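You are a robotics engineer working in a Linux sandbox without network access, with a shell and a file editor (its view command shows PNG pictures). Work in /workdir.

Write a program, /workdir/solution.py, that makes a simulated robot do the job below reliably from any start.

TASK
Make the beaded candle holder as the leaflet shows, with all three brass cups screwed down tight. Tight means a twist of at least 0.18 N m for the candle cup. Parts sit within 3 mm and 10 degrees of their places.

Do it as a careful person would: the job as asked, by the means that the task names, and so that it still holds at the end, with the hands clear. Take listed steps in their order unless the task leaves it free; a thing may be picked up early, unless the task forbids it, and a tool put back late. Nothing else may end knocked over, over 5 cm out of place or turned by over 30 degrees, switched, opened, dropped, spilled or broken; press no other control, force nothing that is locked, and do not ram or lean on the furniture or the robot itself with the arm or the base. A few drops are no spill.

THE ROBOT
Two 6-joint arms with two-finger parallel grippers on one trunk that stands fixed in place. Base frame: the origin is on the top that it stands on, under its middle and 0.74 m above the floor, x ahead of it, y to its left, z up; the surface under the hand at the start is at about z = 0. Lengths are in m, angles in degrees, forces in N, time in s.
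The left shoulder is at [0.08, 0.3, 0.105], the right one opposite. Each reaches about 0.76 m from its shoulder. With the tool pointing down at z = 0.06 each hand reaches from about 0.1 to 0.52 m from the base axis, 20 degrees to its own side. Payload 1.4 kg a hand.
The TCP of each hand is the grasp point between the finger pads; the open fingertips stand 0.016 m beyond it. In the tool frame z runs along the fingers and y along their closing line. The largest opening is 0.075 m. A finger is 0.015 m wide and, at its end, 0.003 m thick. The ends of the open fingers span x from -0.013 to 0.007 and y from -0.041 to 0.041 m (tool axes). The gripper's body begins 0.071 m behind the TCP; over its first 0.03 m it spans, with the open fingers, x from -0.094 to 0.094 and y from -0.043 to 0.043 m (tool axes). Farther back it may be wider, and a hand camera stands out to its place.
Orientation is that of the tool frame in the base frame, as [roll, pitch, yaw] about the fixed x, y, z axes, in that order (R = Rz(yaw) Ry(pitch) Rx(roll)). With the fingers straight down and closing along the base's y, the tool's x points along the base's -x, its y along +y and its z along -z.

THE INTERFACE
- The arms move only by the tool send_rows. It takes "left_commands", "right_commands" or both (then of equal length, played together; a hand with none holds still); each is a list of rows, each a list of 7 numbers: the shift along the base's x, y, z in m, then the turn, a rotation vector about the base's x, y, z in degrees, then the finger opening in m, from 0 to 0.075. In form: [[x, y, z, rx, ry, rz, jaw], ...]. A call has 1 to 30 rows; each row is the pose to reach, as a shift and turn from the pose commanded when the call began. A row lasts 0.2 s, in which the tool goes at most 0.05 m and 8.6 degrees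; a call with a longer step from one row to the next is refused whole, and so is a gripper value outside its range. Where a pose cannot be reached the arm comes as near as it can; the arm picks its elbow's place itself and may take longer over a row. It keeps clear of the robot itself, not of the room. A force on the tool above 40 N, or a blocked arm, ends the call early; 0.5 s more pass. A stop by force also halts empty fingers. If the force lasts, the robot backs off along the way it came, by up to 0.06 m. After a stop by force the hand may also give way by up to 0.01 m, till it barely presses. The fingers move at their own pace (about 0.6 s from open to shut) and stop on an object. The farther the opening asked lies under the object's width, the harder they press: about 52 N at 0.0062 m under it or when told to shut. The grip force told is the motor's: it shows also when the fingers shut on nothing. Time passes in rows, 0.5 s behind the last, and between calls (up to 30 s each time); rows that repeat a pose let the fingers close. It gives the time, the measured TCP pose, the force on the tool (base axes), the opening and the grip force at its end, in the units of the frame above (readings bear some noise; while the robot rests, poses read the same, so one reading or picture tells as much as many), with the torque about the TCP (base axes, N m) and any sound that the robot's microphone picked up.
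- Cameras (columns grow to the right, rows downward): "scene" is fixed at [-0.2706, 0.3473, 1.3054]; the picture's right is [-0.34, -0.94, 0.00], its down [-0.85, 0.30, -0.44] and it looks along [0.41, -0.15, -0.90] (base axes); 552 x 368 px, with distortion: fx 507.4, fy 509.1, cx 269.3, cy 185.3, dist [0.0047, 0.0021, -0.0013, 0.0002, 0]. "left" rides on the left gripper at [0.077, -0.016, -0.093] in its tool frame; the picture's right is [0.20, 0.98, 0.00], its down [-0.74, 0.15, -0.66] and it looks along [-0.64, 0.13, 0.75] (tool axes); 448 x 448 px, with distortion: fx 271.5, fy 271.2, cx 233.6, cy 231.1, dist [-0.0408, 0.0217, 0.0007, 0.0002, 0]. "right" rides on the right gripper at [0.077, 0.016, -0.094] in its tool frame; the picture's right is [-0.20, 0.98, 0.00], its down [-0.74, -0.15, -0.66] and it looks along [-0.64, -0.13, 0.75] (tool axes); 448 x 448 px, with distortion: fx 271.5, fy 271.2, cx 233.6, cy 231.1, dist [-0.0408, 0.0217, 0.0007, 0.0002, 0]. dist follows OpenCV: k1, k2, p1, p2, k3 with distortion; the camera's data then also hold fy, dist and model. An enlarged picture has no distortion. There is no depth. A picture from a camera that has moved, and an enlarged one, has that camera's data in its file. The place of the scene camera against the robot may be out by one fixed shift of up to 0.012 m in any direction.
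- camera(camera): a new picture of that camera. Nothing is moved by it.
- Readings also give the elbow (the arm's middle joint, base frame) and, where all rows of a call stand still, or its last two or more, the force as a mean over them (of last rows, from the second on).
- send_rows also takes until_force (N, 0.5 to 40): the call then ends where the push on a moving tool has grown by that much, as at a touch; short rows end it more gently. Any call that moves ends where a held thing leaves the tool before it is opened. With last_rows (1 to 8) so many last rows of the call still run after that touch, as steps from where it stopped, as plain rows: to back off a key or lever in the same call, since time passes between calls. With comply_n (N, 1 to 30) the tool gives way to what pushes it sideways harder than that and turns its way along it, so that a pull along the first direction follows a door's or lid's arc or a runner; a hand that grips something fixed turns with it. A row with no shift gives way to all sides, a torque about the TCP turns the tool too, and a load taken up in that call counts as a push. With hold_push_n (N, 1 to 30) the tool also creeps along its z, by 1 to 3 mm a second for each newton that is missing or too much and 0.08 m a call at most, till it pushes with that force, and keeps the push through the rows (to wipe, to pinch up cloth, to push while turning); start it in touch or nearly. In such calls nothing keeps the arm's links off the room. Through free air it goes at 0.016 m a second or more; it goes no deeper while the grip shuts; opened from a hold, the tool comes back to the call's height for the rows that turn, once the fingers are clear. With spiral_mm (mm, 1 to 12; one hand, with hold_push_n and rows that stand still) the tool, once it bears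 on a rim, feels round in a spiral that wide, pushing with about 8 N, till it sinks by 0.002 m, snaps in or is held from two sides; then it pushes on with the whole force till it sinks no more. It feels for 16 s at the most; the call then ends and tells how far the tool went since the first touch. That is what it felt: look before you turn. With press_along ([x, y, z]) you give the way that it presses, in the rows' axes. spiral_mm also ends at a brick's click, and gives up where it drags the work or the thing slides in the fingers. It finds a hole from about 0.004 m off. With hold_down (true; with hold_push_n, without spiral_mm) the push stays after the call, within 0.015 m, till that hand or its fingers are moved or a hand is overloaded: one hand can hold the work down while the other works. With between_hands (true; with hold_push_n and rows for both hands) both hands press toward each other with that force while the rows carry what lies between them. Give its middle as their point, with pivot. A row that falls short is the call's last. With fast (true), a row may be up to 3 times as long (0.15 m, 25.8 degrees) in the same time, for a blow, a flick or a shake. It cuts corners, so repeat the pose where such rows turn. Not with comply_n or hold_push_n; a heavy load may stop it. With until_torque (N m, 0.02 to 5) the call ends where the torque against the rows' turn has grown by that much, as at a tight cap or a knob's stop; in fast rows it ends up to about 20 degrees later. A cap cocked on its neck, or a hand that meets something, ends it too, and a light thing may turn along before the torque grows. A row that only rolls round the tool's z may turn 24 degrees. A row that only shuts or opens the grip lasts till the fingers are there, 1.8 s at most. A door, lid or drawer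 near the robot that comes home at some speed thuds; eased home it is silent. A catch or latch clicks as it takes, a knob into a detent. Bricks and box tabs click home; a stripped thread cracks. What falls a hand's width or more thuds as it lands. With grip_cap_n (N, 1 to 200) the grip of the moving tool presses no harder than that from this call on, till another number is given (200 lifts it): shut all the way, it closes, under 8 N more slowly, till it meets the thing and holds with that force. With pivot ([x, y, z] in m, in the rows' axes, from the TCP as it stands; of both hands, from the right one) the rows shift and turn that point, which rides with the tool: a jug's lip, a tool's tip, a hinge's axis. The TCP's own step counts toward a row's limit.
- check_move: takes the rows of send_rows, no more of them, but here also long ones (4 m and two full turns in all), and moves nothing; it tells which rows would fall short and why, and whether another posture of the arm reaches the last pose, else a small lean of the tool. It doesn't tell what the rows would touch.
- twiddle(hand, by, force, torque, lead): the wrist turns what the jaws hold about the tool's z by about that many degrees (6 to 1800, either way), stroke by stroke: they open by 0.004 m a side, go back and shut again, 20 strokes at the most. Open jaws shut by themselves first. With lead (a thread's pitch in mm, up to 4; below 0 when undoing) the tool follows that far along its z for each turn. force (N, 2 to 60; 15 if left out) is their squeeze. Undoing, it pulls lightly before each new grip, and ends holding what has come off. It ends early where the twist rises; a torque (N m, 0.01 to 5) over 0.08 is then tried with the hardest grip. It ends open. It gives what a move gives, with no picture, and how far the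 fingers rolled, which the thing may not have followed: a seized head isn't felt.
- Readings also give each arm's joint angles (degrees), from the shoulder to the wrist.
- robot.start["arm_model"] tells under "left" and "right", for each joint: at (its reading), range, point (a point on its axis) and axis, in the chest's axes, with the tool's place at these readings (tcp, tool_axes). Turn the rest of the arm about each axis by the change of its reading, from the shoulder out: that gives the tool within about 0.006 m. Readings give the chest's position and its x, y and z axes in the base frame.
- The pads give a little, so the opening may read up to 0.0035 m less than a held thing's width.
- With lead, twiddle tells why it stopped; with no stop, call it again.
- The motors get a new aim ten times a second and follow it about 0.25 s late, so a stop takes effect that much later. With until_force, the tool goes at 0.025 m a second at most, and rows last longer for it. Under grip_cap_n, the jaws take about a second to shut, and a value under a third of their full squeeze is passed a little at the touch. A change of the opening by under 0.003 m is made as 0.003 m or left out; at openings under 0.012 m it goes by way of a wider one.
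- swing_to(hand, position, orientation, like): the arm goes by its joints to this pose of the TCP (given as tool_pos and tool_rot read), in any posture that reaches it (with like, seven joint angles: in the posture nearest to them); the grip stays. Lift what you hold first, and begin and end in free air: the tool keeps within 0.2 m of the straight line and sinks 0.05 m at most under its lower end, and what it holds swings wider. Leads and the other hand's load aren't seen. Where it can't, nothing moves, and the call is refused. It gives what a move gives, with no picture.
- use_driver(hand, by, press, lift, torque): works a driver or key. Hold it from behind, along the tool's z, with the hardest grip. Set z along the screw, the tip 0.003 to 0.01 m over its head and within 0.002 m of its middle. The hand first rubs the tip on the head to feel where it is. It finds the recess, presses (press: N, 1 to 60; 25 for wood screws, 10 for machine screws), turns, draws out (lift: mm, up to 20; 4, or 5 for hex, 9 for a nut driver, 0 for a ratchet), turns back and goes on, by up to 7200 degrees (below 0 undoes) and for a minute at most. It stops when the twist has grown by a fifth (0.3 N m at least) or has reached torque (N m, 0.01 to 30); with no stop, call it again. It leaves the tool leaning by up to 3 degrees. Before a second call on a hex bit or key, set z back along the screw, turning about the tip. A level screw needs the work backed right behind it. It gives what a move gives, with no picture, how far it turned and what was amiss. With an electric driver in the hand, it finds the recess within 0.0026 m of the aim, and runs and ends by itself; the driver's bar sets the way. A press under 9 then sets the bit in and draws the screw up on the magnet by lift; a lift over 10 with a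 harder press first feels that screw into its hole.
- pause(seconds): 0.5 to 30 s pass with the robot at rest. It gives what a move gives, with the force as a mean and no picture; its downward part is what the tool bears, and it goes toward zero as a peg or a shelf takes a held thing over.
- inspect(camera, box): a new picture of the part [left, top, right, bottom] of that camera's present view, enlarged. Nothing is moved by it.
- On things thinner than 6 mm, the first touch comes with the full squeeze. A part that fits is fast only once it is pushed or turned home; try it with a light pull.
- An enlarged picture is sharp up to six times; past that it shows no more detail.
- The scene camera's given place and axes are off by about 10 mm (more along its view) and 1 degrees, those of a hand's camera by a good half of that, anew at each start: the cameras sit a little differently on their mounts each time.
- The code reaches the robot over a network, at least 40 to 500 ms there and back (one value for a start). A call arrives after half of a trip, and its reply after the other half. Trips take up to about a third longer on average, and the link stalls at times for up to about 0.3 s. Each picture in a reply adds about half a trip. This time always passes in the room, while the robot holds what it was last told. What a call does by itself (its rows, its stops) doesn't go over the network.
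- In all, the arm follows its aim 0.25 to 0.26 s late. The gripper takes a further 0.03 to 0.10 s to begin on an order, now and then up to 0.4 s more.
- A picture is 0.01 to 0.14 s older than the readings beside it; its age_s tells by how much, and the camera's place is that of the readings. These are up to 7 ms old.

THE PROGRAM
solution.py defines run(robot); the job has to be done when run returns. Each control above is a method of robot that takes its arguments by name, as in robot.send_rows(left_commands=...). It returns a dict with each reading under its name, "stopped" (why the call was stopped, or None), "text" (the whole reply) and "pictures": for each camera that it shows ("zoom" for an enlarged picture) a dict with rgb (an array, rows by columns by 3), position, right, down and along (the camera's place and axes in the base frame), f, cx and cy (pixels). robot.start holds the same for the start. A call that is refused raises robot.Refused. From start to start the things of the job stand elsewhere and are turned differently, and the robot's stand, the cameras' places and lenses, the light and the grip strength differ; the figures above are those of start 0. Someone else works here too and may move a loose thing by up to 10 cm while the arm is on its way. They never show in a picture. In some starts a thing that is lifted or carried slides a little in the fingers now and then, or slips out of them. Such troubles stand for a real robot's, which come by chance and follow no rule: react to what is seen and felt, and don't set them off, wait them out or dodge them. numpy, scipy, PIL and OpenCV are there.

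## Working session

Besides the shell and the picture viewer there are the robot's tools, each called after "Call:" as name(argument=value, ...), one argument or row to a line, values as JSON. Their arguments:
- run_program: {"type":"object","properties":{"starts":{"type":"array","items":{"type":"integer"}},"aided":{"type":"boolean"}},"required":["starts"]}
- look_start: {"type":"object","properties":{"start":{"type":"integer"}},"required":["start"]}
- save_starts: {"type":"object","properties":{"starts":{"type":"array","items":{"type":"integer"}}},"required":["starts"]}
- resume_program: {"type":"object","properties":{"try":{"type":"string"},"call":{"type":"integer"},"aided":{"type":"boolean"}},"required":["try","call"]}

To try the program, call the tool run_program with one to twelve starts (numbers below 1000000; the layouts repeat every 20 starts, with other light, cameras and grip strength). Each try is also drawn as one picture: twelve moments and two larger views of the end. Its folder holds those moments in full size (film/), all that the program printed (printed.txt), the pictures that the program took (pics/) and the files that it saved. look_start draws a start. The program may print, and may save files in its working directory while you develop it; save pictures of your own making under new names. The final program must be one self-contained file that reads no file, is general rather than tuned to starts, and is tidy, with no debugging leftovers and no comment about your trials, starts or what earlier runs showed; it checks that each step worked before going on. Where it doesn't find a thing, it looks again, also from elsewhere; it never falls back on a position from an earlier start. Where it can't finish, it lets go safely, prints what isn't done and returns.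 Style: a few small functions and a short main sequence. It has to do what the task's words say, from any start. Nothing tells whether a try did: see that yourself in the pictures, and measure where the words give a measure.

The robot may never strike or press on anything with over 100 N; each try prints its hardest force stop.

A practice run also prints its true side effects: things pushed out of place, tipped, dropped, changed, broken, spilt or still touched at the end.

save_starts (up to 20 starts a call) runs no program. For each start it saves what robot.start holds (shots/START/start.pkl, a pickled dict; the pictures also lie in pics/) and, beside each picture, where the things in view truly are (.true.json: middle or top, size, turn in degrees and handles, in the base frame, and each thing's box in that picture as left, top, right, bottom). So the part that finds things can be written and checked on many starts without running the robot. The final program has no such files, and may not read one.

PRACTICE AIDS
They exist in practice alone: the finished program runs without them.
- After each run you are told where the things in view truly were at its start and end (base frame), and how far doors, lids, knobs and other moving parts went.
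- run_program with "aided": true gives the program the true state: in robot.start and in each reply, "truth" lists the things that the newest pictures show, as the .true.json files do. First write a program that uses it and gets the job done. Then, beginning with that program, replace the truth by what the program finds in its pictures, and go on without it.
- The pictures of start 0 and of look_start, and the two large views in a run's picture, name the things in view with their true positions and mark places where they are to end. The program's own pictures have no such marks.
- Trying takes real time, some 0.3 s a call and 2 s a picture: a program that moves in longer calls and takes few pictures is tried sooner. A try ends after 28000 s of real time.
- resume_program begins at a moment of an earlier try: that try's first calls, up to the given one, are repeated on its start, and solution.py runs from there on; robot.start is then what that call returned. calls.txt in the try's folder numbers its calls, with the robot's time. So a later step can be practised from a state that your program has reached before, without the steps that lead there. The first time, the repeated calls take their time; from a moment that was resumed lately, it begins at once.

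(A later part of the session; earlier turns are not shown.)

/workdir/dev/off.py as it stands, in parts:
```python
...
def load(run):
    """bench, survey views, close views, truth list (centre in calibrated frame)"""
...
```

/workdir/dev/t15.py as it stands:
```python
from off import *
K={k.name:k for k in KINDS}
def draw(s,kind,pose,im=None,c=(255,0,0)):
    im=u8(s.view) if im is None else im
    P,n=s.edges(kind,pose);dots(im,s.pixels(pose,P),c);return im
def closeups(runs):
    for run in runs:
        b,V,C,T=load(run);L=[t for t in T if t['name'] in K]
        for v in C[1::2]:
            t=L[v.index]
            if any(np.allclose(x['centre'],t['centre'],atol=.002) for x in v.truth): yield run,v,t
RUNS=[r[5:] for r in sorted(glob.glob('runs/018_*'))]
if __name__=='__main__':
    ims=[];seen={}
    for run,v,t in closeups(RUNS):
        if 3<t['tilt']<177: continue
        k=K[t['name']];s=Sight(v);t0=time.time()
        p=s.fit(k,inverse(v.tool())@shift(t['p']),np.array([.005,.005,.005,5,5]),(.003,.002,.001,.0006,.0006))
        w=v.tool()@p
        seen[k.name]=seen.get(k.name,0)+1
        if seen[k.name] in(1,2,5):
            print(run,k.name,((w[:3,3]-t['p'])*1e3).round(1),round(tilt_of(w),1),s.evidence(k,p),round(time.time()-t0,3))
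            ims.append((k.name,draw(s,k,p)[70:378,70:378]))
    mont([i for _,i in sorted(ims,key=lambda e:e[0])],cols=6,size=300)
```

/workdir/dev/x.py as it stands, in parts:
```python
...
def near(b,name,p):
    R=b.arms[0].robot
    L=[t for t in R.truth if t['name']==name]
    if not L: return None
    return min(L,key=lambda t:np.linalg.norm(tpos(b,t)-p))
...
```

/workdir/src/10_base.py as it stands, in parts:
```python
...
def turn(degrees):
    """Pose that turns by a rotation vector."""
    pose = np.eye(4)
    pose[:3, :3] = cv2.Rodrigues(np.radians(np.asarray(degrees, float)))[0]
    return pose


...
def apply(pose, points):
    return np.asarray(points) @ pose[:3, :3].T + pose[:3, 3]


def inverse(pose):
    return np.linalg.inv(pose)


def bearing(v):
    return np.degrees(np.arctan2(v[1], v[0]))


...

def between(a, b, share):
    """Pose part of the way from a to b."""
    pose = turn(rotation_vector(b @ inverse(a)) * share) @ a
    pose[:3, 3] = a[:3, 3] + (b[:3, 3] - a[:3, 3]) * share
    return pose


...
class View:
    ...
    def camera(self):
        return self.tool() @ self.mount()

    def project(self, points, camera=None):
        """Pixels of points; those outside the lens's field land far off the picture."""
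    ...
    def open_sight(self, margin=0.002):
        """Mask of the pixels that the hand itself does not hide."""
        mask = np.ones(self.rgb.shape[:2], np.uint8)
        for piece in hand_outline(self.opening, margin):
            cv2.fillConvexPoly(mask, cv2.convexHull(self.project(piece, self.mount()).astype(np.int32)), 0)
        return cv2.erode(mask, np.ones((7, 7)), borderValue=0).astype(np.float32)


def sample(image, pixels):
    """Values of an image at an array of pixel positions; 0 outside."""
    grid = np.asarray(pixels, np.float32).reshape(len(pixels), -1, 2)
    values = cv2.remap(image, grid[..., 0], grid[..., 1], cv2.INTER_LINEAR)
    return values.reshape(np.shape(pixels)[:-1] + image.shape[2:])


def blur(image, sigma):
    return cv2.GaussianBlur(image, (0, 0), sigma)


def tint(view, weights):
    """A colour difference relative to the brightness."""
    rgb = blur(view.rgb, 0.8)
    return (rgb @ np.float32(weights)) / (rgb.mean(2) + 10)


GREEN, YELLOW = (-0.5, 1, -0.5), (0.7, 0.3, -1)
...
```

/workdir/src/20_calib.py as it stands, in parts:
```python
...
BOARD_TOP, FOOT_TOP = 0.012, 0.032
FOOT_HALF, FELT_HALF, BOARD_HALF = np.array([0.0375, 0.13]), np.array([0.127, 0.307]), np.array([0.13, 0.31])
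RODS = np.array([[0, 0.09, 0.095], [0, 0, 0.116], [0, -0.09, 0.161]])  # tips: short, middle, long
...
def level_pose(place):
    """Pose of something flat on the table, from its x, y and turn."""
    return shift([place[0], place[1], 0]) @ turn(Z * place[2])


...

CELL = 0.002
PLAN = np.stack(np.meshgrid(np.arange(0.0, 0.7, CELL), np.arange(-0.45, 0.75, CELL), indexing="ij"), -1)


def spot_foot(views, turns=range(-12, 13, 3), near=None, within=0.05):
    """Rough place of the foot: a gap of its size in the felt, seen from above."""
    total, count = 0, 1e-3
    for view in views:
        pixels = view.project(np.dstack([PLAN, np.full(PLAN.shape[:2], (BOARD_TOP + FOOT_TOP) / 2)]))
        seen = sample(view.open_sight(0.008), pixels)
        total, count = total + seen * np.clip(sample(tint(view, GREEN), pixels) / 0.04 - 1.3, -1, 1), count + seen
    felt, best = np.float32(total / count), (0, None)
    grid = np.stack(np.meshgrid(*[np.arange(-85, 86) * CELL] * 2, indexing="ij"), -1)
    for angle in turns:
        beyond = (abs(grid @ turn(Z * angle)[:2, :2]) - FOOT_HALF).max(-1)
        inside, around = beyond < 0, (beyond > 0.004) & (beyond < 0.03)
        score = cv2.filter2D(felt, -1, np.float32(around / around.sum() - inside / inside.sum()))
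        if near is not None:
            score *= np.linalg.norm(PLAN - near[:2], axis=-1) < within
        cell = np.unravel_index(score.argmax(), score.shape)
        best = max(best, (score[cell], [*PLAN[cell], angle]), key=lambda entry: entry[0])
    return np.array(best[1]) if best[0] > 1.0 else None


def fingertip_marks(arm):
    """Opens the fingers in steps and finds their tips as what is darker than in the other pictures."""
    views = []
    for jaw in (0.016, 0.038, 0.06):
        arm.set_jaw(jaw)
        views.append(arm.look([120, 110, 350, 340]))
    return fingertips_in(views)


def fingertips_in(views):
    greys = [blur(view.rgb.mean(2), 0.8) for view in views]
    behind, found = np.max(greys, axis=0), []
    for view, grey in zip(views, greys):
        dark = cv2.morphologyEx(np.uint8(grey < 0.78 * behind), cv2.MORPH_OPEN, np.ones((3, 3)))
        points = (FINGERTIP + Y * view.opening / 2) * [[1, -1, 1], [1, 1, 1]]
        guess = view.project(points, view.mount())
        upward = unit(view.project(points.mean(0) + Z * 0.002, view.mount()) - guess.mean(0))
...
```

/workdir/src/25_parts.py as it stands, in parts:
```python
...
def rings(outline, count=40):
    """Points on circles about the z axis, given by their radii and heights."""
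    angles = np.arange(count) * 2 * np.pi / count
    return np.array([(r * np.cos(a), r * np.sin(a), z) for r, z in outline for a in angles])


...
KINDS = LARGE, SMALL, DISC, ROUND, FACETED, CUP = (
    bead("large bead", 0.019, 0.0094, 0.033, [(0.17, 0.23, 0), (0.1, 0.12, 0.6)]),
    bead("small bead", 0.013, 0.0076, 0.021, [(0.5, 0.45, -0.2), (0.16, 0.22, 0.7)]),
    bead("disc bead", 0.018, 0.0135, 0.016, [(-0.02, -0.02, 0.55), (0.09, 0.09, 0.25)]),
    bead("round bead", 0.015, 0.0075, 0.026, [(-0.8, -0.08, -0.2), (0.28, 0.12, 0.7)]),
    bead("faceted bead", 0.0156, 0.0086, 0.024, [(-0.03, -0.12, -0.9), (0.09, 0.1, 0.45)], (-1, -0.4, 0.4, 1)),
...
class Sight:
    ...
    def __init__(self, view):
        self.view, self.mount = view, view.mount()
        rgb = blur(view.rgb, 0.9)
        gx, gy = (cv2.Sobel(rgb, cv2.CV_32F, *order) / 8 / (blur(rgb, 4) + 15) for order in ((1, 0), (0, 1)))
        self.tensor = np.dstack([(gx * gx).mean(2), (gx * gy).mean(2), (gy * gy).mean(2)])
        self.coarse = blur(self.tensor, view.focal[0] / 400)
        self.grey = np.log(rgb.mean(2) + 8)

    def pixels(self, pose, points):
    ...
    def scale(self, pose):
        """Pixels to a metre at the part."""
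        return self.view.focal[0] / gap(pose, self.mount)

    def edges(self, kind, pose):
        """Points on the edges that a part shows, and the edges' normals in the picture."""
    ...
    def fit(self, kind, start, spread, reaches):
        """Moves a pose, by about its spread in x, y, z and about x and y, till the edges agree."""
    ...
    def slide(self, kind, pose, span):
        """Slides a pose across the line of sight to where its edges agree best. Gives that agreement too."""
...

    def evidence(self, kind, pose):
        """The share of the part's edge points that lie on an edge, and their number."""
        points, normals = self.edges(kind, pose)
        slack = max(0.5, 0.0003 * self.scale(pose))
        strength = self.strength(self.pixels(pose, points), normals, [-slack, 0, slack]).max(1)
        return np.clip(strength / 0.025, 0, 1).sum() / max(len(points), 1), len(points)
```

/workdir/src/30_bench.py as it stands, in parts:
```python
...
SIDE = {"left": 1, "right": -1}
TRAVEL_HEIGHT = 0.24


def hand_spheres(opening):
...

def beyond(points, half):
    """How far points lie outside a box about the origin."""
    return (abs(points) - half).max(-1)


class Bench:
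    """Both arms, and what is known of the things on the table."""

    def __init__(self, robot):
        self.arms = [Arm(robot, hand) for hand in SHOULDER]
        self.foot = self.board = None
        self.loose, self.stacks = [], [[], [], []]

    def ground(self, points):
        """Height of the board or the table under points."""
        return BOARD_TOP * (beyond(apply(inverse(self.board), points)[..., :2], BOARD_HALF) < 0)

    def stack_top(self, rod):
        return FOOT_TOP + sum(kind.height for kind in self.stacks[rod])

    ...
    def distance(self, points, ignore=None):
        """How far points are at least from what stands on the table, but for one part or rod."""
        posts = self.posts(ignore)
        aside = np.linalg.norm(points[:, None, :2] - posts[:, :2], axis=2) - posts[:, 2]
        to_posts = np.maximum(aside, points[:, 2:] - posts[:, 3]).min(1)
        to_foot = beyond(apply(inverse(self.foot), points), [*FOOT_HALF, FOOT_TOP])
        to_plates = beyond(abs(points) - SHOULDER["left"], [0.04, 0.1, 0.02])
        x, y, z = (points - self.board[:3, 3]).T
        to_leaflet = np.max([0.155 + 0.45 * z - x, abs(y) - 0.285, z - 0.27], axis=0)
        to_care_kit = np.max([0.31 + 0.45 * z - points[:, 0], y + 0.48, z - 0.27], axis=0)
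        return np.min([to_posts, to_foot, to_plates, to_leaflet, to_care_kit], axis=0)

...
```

```bash
cd /workdir
python - <<'E'
p='src/20_calib.py';s=open(p).read()
a=s.index('CELL = 0.002');b=s.index('def fingertip_marks')
s=s[:a]+'''CELL = 0.002
PLAN = np.stack(np.meshgrid(np.arange(0.04, 0.66, CELL), np.arange(-0.4, 0.72, CELL), indexing="ij"), -1)


def from_above(views, heights, rate, sight=lambda view: view.open_sight(0.008)):
    """A plan of the table: the mean of what rate makes of each picture, near pictures counting most."""
    points, total, count = np.dstack([PLAN, heights + np.zeros(PLAN.shape[:2])]), 0, 0.05
    for view in views:
        pixels = view.project(points)
        weight = (sample(sight(view), pixels) > 0.99) * 0.1 / ((points - view.camera()[:3, 3]) ** 2).sum(-1)
        total, count = total + weight[..., None] * np.atleast_3d(sample(rate(view), pixels)), count + weight[..., None]
    return np.float32(total / count)


def best_place(plan, pattern, turns, near=None, within=0.05):
    """The score and the x, y and turn at which a plan is highest in the first zone of a pattern
    and lowest in the others."""
    grid, best = np.stack(np.meshgrid(*[np.arange(-130, 131) * CELL] * 2, indexing="ij"), -1), (0, None)
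    for angle in turns:
        high, *lows = (zone / zone.sum() for zone in pattern(grid @ turn(Z * angle)[:2, :2]))
        score = cv2.filter2D(plan, -1, np.float32(high - np.mean(lows, axis=0)), borderType=cv2.BORDER_CONSTANT)
        if near is not None:
            score *= np.linalg.norm(PLAN - near[:2], axis=-1) < within
        cell = np.unravel_index(score.argmax(), score.shape)
        best = max(best, (score[cell], np.array([*PLAN[cell], angle])), key=lambda entry: entry[0])
    return best


def spot_foot(views, turns=range(-12, 13, 3), near=None, within=0.05):
    """Rough place of the foot: a gap of its size in the felt."""
    def pattern(grid):
        outside = beyond(grid, FOOT_HALF)
        return (outside > 0.004) & (outside < 0.03), outside < 0

    felt = from_above(views, (BOARD_TOP + FOOT_TOP) / 2, lambda view: np.clip(tint(view, GREEN) / 0.04 - 1.3, -1, 1))
    score, place = best_place(felt, pattern, turns, near, within)
    return place if score > 0.9 else None


'''+s[b:]
open(p,'w').write(s)
p='src/30_bench.py';s=open(p).read()
a=s.index('def beyond');b=s.index('class Bench')
fn=s[a:b];s=s[:a]+s[b:]
s=s.replace("self.foot = self.board = None","self.foot = self.board = self.leaflet = None")
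s=s.replace('''        x, y, z = (points - self.board[:3, 3]).T
        to_leaflet = np.max([0.155 + 0.45 * z - x, abs(y) - 0.285, z - 0.27], axis=0)
        to_care_kit = np.max([0.31 + 0.45 * z - points[:, 0], y + 0.48, z - 0.27], axis=0)
''','''        x, y, z = apply(inverse(self.leaflet), points).T
        to_leaflet = np.max([0.8 * (LEAFLET_SLOPE * z - x) - 0.005, abs(y) - LEAFLET_HALF - 0.005, z - 0.27], axis=0)
        x, y, z = (points - self.board[:3, 3]).T
        to_care_kit = np.max([0.8 * (LEAFLET_SLOPE * z - x), y + 0.485, z - 0.27], axis=0)
''')
s=s.replace('''TRAVEL_HEIGHT = 0.24
''','''TRAVEL_HEIGHT = 0.24
LEAFLET_HALF, LEAFLET_SLOPE = 0.21, 0.68  # half its width, and how far it leans back for its height
''')
s=s.replace('''        """Height of the board or the table under points."""
        return BOARD_TOP * (beyond(apply(inverse(self.board), points)[..., :2], BOARD_HALF) < 0)
''','''        """Height of the foot, the board or the table under points."""
        foot, board = (np.asarray(points)[..., :2] @ pose[:2, :2] - pose[:2, 3] @ pose[:2, :2]
                       for pose in (self.foot, self.board))
        return np.where(beyond(foot, FOOT_HALF) < 0, FOOT_TOP, BOARD_TOP * (beyond(board, BOARD_HALF) < 0))
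''')
open(p,'w').write(s)
p='src/10_base.py';s=open(p).read()
s=s.replace('def between(a',fn+'def between(a')
open(p,'w').write(s)
p='src/25_parts.py';s=open(p).read()
s=s.replace('''        self.grey = np.log(rgb.mean(2) + 8)
''','')
s=s[:s.index('    def evidence')]+'''    def evidence(self, kind, pose):
        """How clearly each of the part's edge points lies on an edge, from 0 to 1."""
        points, normals = self.edges(kind, pose)
        slack = max(0.5, 0.0002 * self.scale(pose))
        strength = self.strength(self.pixels(pose, points), normals, [-slack, 0, slack]).max(1)
        return np.clip(strength / 0.03, 0, 1)

    def search(self, kind, guesses, span, spread):
        """The pose that fits best, starting from several guesses, and the share of its edges that are seen."""
        rough = sorted((self.slide(kind, guess, span) for guess in guesses), key=lambda entry: -entry[0])
        poses = [self.fit(kind, pose, spread, (0.002, 0.0015, 0.001, 0.0006)) for _, pose in rough[:10]]
        best = max(poses, key=lambda pose: (self.evidence(kind, pose) - 0.4).sum())
        best = self.fit(kind, best, spread, (0.0006, 0.0005))
        return best, self.evidence(kind, best).sum() / max(len(self.edges(kind, best)[0]), 30)
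'''
open(p,'w').write(s)
E
cat > src/35_find.py <<'E'


# ---------------------------------------------------------------- finding things

GROUND_COLOURS = np.array([[(-0.045, -0.06, 0), (0.07, 0.07, 0.25)], [(-0.2, 0.01, -0.05), (0.1, 0.07, 0.3)]])


def colour_code(view):
    """For each pixel, logarithms of red to green, of green to blue and of its brightness to the table's."""
    red, green, blue = np.moveaxis(np.log(blur(view.rgb, 0.8) + 8), -1, 0)
    light, pixels = (red + green + blue) / 3, view.project(np.insert(PLAN[30:200:8, 80:480:8], 2, 0, axis=-1))
    table = sample(light, pixels)[sample(view.open_sight(), pixels) > 0.99]
    return np.dstack([red - green, green - blue, light - np.median(table if len(table) else light)])


def likeness(view):
    """For each pixel, how likely it shows each kind of part."""
    colours, code = np.array([kind.colour for kind in KINDS] + list(GROUND_COLOURS)), colour_code(view)
    odds = np.exp(-0.5 * (((code[:, :, None] - colours[:, 0]) / colours[:, 1]) ** 2).sum(-1))
    return np.float32(odds / (odds.sum(-1, keepdims=True) + 0.02))[..., :len(KINDS)]


def spot_leaflet(bench, views):
    """Where the leaflet's white lower edge stands behind the board."""
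    def pattern(grid):
        x, y = grid[..., 0], abs(grid[..., 1]) - LEAFLET_HALF
        strip = (x > 0.002) & (x < 0.02)
        return strip & (y < 0), (x > -0.016) & (x < -0.002) & (y < 0), strip & (y > 0.004) & (y < 0.04)

    white = from_above(views, 0.004, lambda view: np.clip(colour_code(view)[..., 2] / 0.2 - 0.5, -1, 1))
    behind = apply(bench.board, X * 0.17)
    score, place = best_place(white, pattern, range(-6, 7, 2), behind, 0.12)
    return level_pose(place if score > 0.3 else [*behind[:2], 0])


def table_sight(bench, view):
    """Mask of the pixels that show neither the hand, nor the leaflet, nor the rods with what is on them."""
    hidden = [apply(bench.leaflet, list(itertools.product([z * LEAFLET_SLOPE - 0.003], (-0.215, 0.215), [z])))
              for z in (0, 0.27)]
    hidden, mask = [np.vstack(hidden)], view.open_sight(0.004)
    for rod, tip in enumerate(apply(bench.foot, RODS)):
        hidden.append(tip + rings([(0.005, FOOT_TOP - tip[2]), (0.005, 0.002)], 8))
        if bench.stacks[rod]:
            hidden.append(tip + rings([(0.023, FOOT_TOP - tip[2]), (0.023, bench.stack_top(rod) - tip[2])], 8))
    for points in hidden:
        if (apply(inverse(view.camera()), points)[:, 2] > 0.01).all():
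            cv2.fillConvexPoly(mask, cv2.convexHull(view.project(points).astype(np.int32)), 0)
    return mask


def spot_parts(bench, views):
    """Patches that have the colour and size of a part: their clearness, kind and place, the clearest first."""
    ground, found = bench.ground(PLAN), []
    plan = from_above(views, ground + 0.015, likeness, lambda view: table_sight(bench, view))
    for kind, layer in zip(KINDS, np.moveaxis(plan, -1, 0)):
        layer = blur(layer.copy(), 0.45 * kind.radius / CELL) - blur(layer.copy(), 1.5 * kind.radius / CELL)
        peaks = (layer == cv2.dilate(layer, np.ones((17, 17)))) & (layer > 0.12)
        found += [(layer[i, j], kind, np.array([*PLAN[i, j], ground[i, j] + 0.015])) for i, j in np.argwhere(peaks)]
    found.sort(key=lambda entry: -entry[0])
    return [entry for n, entry in enumerate(found)
            if all(np.linalg.norm(entry[2] - other[2]) > 0.022 for other in found[:n])]
E
cat > dev/t18.py <<'E'
from t15 import *
for run in sys.argv[1:] or RUNS:
    b,V,C,T=load(run);b.stacks=[[],[],[]];t0=time.time();b.leaflet=spot_leaflet(b,V);t1=time.time()
    F=spot_parts(b,V);lf=[t for t in T if t['name']=='candle holder leaflet'][0]
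    print(run,'leaflet',((b.leaflet[:2,3]-lf['p'][:2])*1e3).round(),round(bearing(b.leaflet[:,0]),1),lf['yaw']+90,round(t1-t0,1),round(time.time()-t1,1))
    L=[t for t in T if t['name'] in K];o=[];fa=[]
    for sc,k,p in F:
        t=min(L,key=lambda t:np.linalg.norm(t['p'][:2]-p[:2]));d=np.linalg.norm(t['p'][:2]-p[:2])
        if d<.015 and t['name']==k.name: o.append(f'{k.name[0]}{sc:.2f}/{d*1e3:.0f}')
        else: fa.append(f'{k.name[0]}{sc:.2f}{p[:2].round(2)}')
    print('  ',len(o),*o,'\n   false',*fa)
E
python dev/t18.py
```

```text
018_start0 leaflet [-93.  12.] -4.0 -3.0 0.6 2.1
   13 r0.63/0 c0.60/2 r0.57/1 c0.57/3 c0.56/4 d0.55/3 s0.53/2 s0.51/5 d0.50/3 f0.48/5 l0.46/1 l0.44/6 l0.41/3 
   false f0.36[ 0.08 -0.37] d0.29[ 0.48 -0.32] l0.27[ 0.41 -0.4 ] l0.26[ 0.38 -0.4 ] f0.25[0.27 0.29] f0.25[0.66 0.04] d0.24[ 0.42 -0.32] f0.24[0.66 0.08] f0.23[ 0.08 -0.26] f0.22[0.56 0.08] f0.22[0.27 0.08] f0.21[0.27 0.16] f0.20[0.27 0.23] f0.20[0.08 0.26] f0.19[ 0.12 -0.13] f0.19[0.59 0.08] f0.19[0.09 0.35] f0.18[0.17 0.17] f0.18[0.17 0.01] f0.18[0.04 0.63] l0.17[0.57 0.47] l0.17[0.54 0.47] f0.17[0.04 0.37] f0.17[ 0.1  -0.05] d0.17[0.51 0.01] l0.16[ 0.66 -0.08] d0.16[ 0.34 -0.36] f0.16[ 0.31 -0.37] f0.16[ 0.4  -0.35] f0.15[0.13 0.19] d0.15[ 0.34 -0.4 ] f0.15[ 0.17 -0.09] f0.15[0.06 0.55] f0.14[ 0.63 -0.02] d0.14[0.15 0.32] f0.13[ 0.04 -0.21] f0.13[0.47 0.37] l0.13[ 0.66 -0.4 ] l0.13[ 0.66 -0.05] d0.13[ 0.66 -0.37] f0.13[0.17 0.05] l0.12[0.18 0.41] d0.12[0.59 0.01]
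018_start11 leaflet [-94.   5.] 0.0 -1.0 0.5 2.1
   13 c0.60/1 r0.58/2 c0.57/4 r0.56/1 s0.55/3 d0.54/4 s0.51/4 c0.49/4 l0.47/1 l0.46/4 f0.45/7 l0.45/9 d0.44/4 
   false f0.39[ 0.08 -0.27] d0.30[ 0.52 -0.36] d0.27[ 0.43 -0.36] f0.24[0.66 0.01] f0.23[ 0.22 -0.18] f0.22[0.3  0.46] l0.22[ 0.41 -0.4 ] f0.21[0.3  0.25] d0.20[ 0.37 -0.37] f0.20[0.3  0.03] f0.20[0.07 0.25] f0.19[0.09 0.28] f0.19[0.3  0.13] f0.18[0.3  0.17] f0.18[ 0.5  -0.19] d0.17[ 0.57 -0.05] f0.17[0.53 0.37] f0.17[0.09 0.33] f0.17[ 0.66 -0.08] f0.17[ 0.34 -0.18] f0.16[0.04 0.35] f0.15[ 0.2  -0.16] r0.15[ 0.23 -0.13] l0.14[ 0.21 -0.11] l0.13[0.21 0.14] l0.13[0.21 0.44] l0.13[0.21 0.38] l0.13[0.21 0.25] l0.12[ 0.21 -0.06] l0.12[0.21 0.08] f0.12[0.2  0.01] l0.12[0.64 0.41]
018_start17 leaflet [-92.   4.] 0.0 0.0 0.6 2.1
   13 r0.66/2 c0.58/2 c0.57/2 r0.57/2 c0.53/3 s0.53/5 s0.51/4 d0.51/5 f0.49/6 l0.46/6 l0.44/1 l0.43/2 d0.38/2 
   false f0.29[0.32 0.24] d0.28[ 0.53 -0.37] f0.24[0.32 0.18] f0.24[ 0.08 -0.4 ] f0.23[0.32 0.11] f0.23[ 0.22 -0.21] f0.23[0.32 0.06] f0.23[0.32 0.03] f0.23[ 0.09 -0.26] d0.22[ 0.45 -0.36] l0.21[ 0.43 -0.4 ] f0.20[0.09 0.26] f0.18[0.05 0.38] f0.18[0.04 0.58] d0.16[ 0.6  -0.06] f0.16[ 0.66 -0.01] f0.16[ 0.15 -0.1 ] f0.15[0.21 0.09] f0.14[0.37 0.  ] f0.14[ 0.66 -0.08] f0.14[0.09 0.34] l0.14[0.23 0.17] l0.14[0.41 0.44] l0.14[0.22 0.38] l0.14[0.23 0.07] f0.13[0.22 0.36] l0.13[0.23 0.27] l0.13[ 0.23 -0.13] f0.13[0.16 0.39] f0.13[ 0.22 -0.1 ] l0.13[ 0.22 -0.01] f0.12[0.34 0.49] f0.12[0.57 0.38]
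018_start2 leaflet [-92.   9.] -2.0 -3.0 0.5 2.1
   13 r0.63/1 r0.60/2 c0.58/3 c0.56/2 c0.55/4 s0.54/2 s0.53/6 f0.48/6 d0.48/1 l0.47/5 l0.44/9 l0.33/5 d0.33/2 
   false f0.39[ 0.09 -0.25] l0.31[ 0.43 -0.4 ] d0.31[ 0.53 -0.36] f0.26[0.31 0.03] f0.25[0.31 0.2 ] f0.25[0.31 0.24] d0.25[ 0.45 -0.36] f0.23[0.21 0.26] f0.23[0.31 0.12] f0.23[0.66 0.  ] f0.23[0.31 0.08] f0.22[ 0.21 -0.12] f0.21[ 0.2  -0.17] f0.20[ 0.21 -0.08] f0.20[0.08 0.26] d0.19[ 0.39 -0.38] f0.19[0.04 0.6 ] f0.19[0.21 0.13] c0.17[0.42 0.38] f0.16[0.21 0.04] d0.16[ 0.58 -0.06] f0.15[0.08 0.34] f0.14[ 0.21 -0.02] f0.14[0.38 0.01] l0.13[0.22 0.29] l0.13[0.22 0.23] l0.13[0.22 0.4 ] f0.13[0.04 0.37] l0.13[0.22 0.1 ] f0.13[0.21 0.19] l0.13[ 0.22 -0.05] l0.12[0.22 0.43]
018_start4 leaflet [-93.  -5.] 4.0 4.0 0.5 2.1
   13 r0.64/1 r0.63/1 c0.57/2 c0.57/3 c0.56/4 s0.55/5 d0.52/3 f0.51/6 d0.50/1 s0.50/4 l0.46/9 l0.45/4 l0.42/4 
   false f0.36[ 0.08 -0.32] f0.34[ 0.08 -0.26] l0.29[ 0.43 -0.4 ] d0.27[ 0.53 -0.37] f0.26[0.31 0.23] f0.26[ 0.33 -0.23] f0.24[ 0.66 -0.14] f0.23[0.31 0.03] f0.23[0.3  0.53] f0.23[0.31 0.12] d0.22[ 0.45 -0.36] f0.20[0.54 0.31] f0.20[0.08 0.26] f0.19[0.37 0.  ] f0.19[0.04 0.57] f0.19[0.63 0.34] f0.19[0.59 0.33] f0.18[ 0.22 -0.16] f0.16[0.09 0.34] f0.16[0.04 0.54] f0.15[ 0.36 -0.4 ] f0.15[ 0.22 -0.1 ] f0.14[0.22 0.08] f0.14[0.21 0.32] f0.14[0.22 0.02] f0.14[0.18 0.05] f0.13[ 0.58 -0.13] l0.13[0.22 0.15] l0.13[0.22 0.2 ] f0.12[0.04 0.37] f0.12[0.21 0.48] f0.12[0.49 0.22]
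018_start7 leaflet [-94.   6.] -2.0 -3.0 0.5 2.2
   13 r0.59/2 r0.59/0 c0.58/2 c0.58/5 c0.58/3 s0.51/2 d0.49/2 l0.48/2 s0.47/4 l0.46/4 l0.45/1 f0.44/7 d0.43/2 
   false f0.52[0.56 0.1 ] f0.47[0.51 0.03] c0.44[0.53 0.07] f0.42[0.52 0.23] f0.41[0.5  0.15] f0.39[0.51 0.19] f0.37[ 0.08 -0.37] f0.35[0.51 0.08] d0.33[0.51 0.28] d0.31[0.5 0.1] f0.28[ 0.07 -0.25] d0.27[ 0.49 -0.37] f0.27[0.27 0.24] l0.25[ 0.38 -0.4 ] d0.25[0.58 0.14] d0.25[0.66 0.31] f0.24[ 0.36 -0.19] d0.24[ 0.48 -0.02] f0.23[0.27 0.13] d0.23[0.59 0.29] d0.22[ 0.39 -0.36] f0.22[0.04 0.38] d0.22[0.49 0.04] f0.22[ 0.17 -0.  ] d0.21[0.6  0.18] d0.21[0.66 0.24] d0.21[0.63 0.22] f0.21[0.27 0.06] f0.21[0.08 0.26] f0.20[0.27 0.03] f0.20[0.19 0.51] f0.19[ 0.66 -0.11] f0.19[ 0.15 -0.21] r0.19[0.55 0.24] f0.19[0.55 0.21] r0.19[0.53 0.18] f0.19[ 0.17 -0.16] l0.18[0.53 0.26] f0.17[0.17 0.13] f0.17[0.1  0.34] f0.17[0.6  0.32] f0.16[ 0.62 -0.15] f0.16[0.55 0.31] f0.16[0.33 0.  ] f0.13[ 0.32 -0.37] d0.13[ 0.58 -0.13] f0.13[ 0.66 -0.33] l0.13[0.56 0.29] f0.13[0.12 0.05] f0.12[ 0.17 -0.06] d0.12[ 0.34 -0.4 ] f0.12[0.09 0.21]
```

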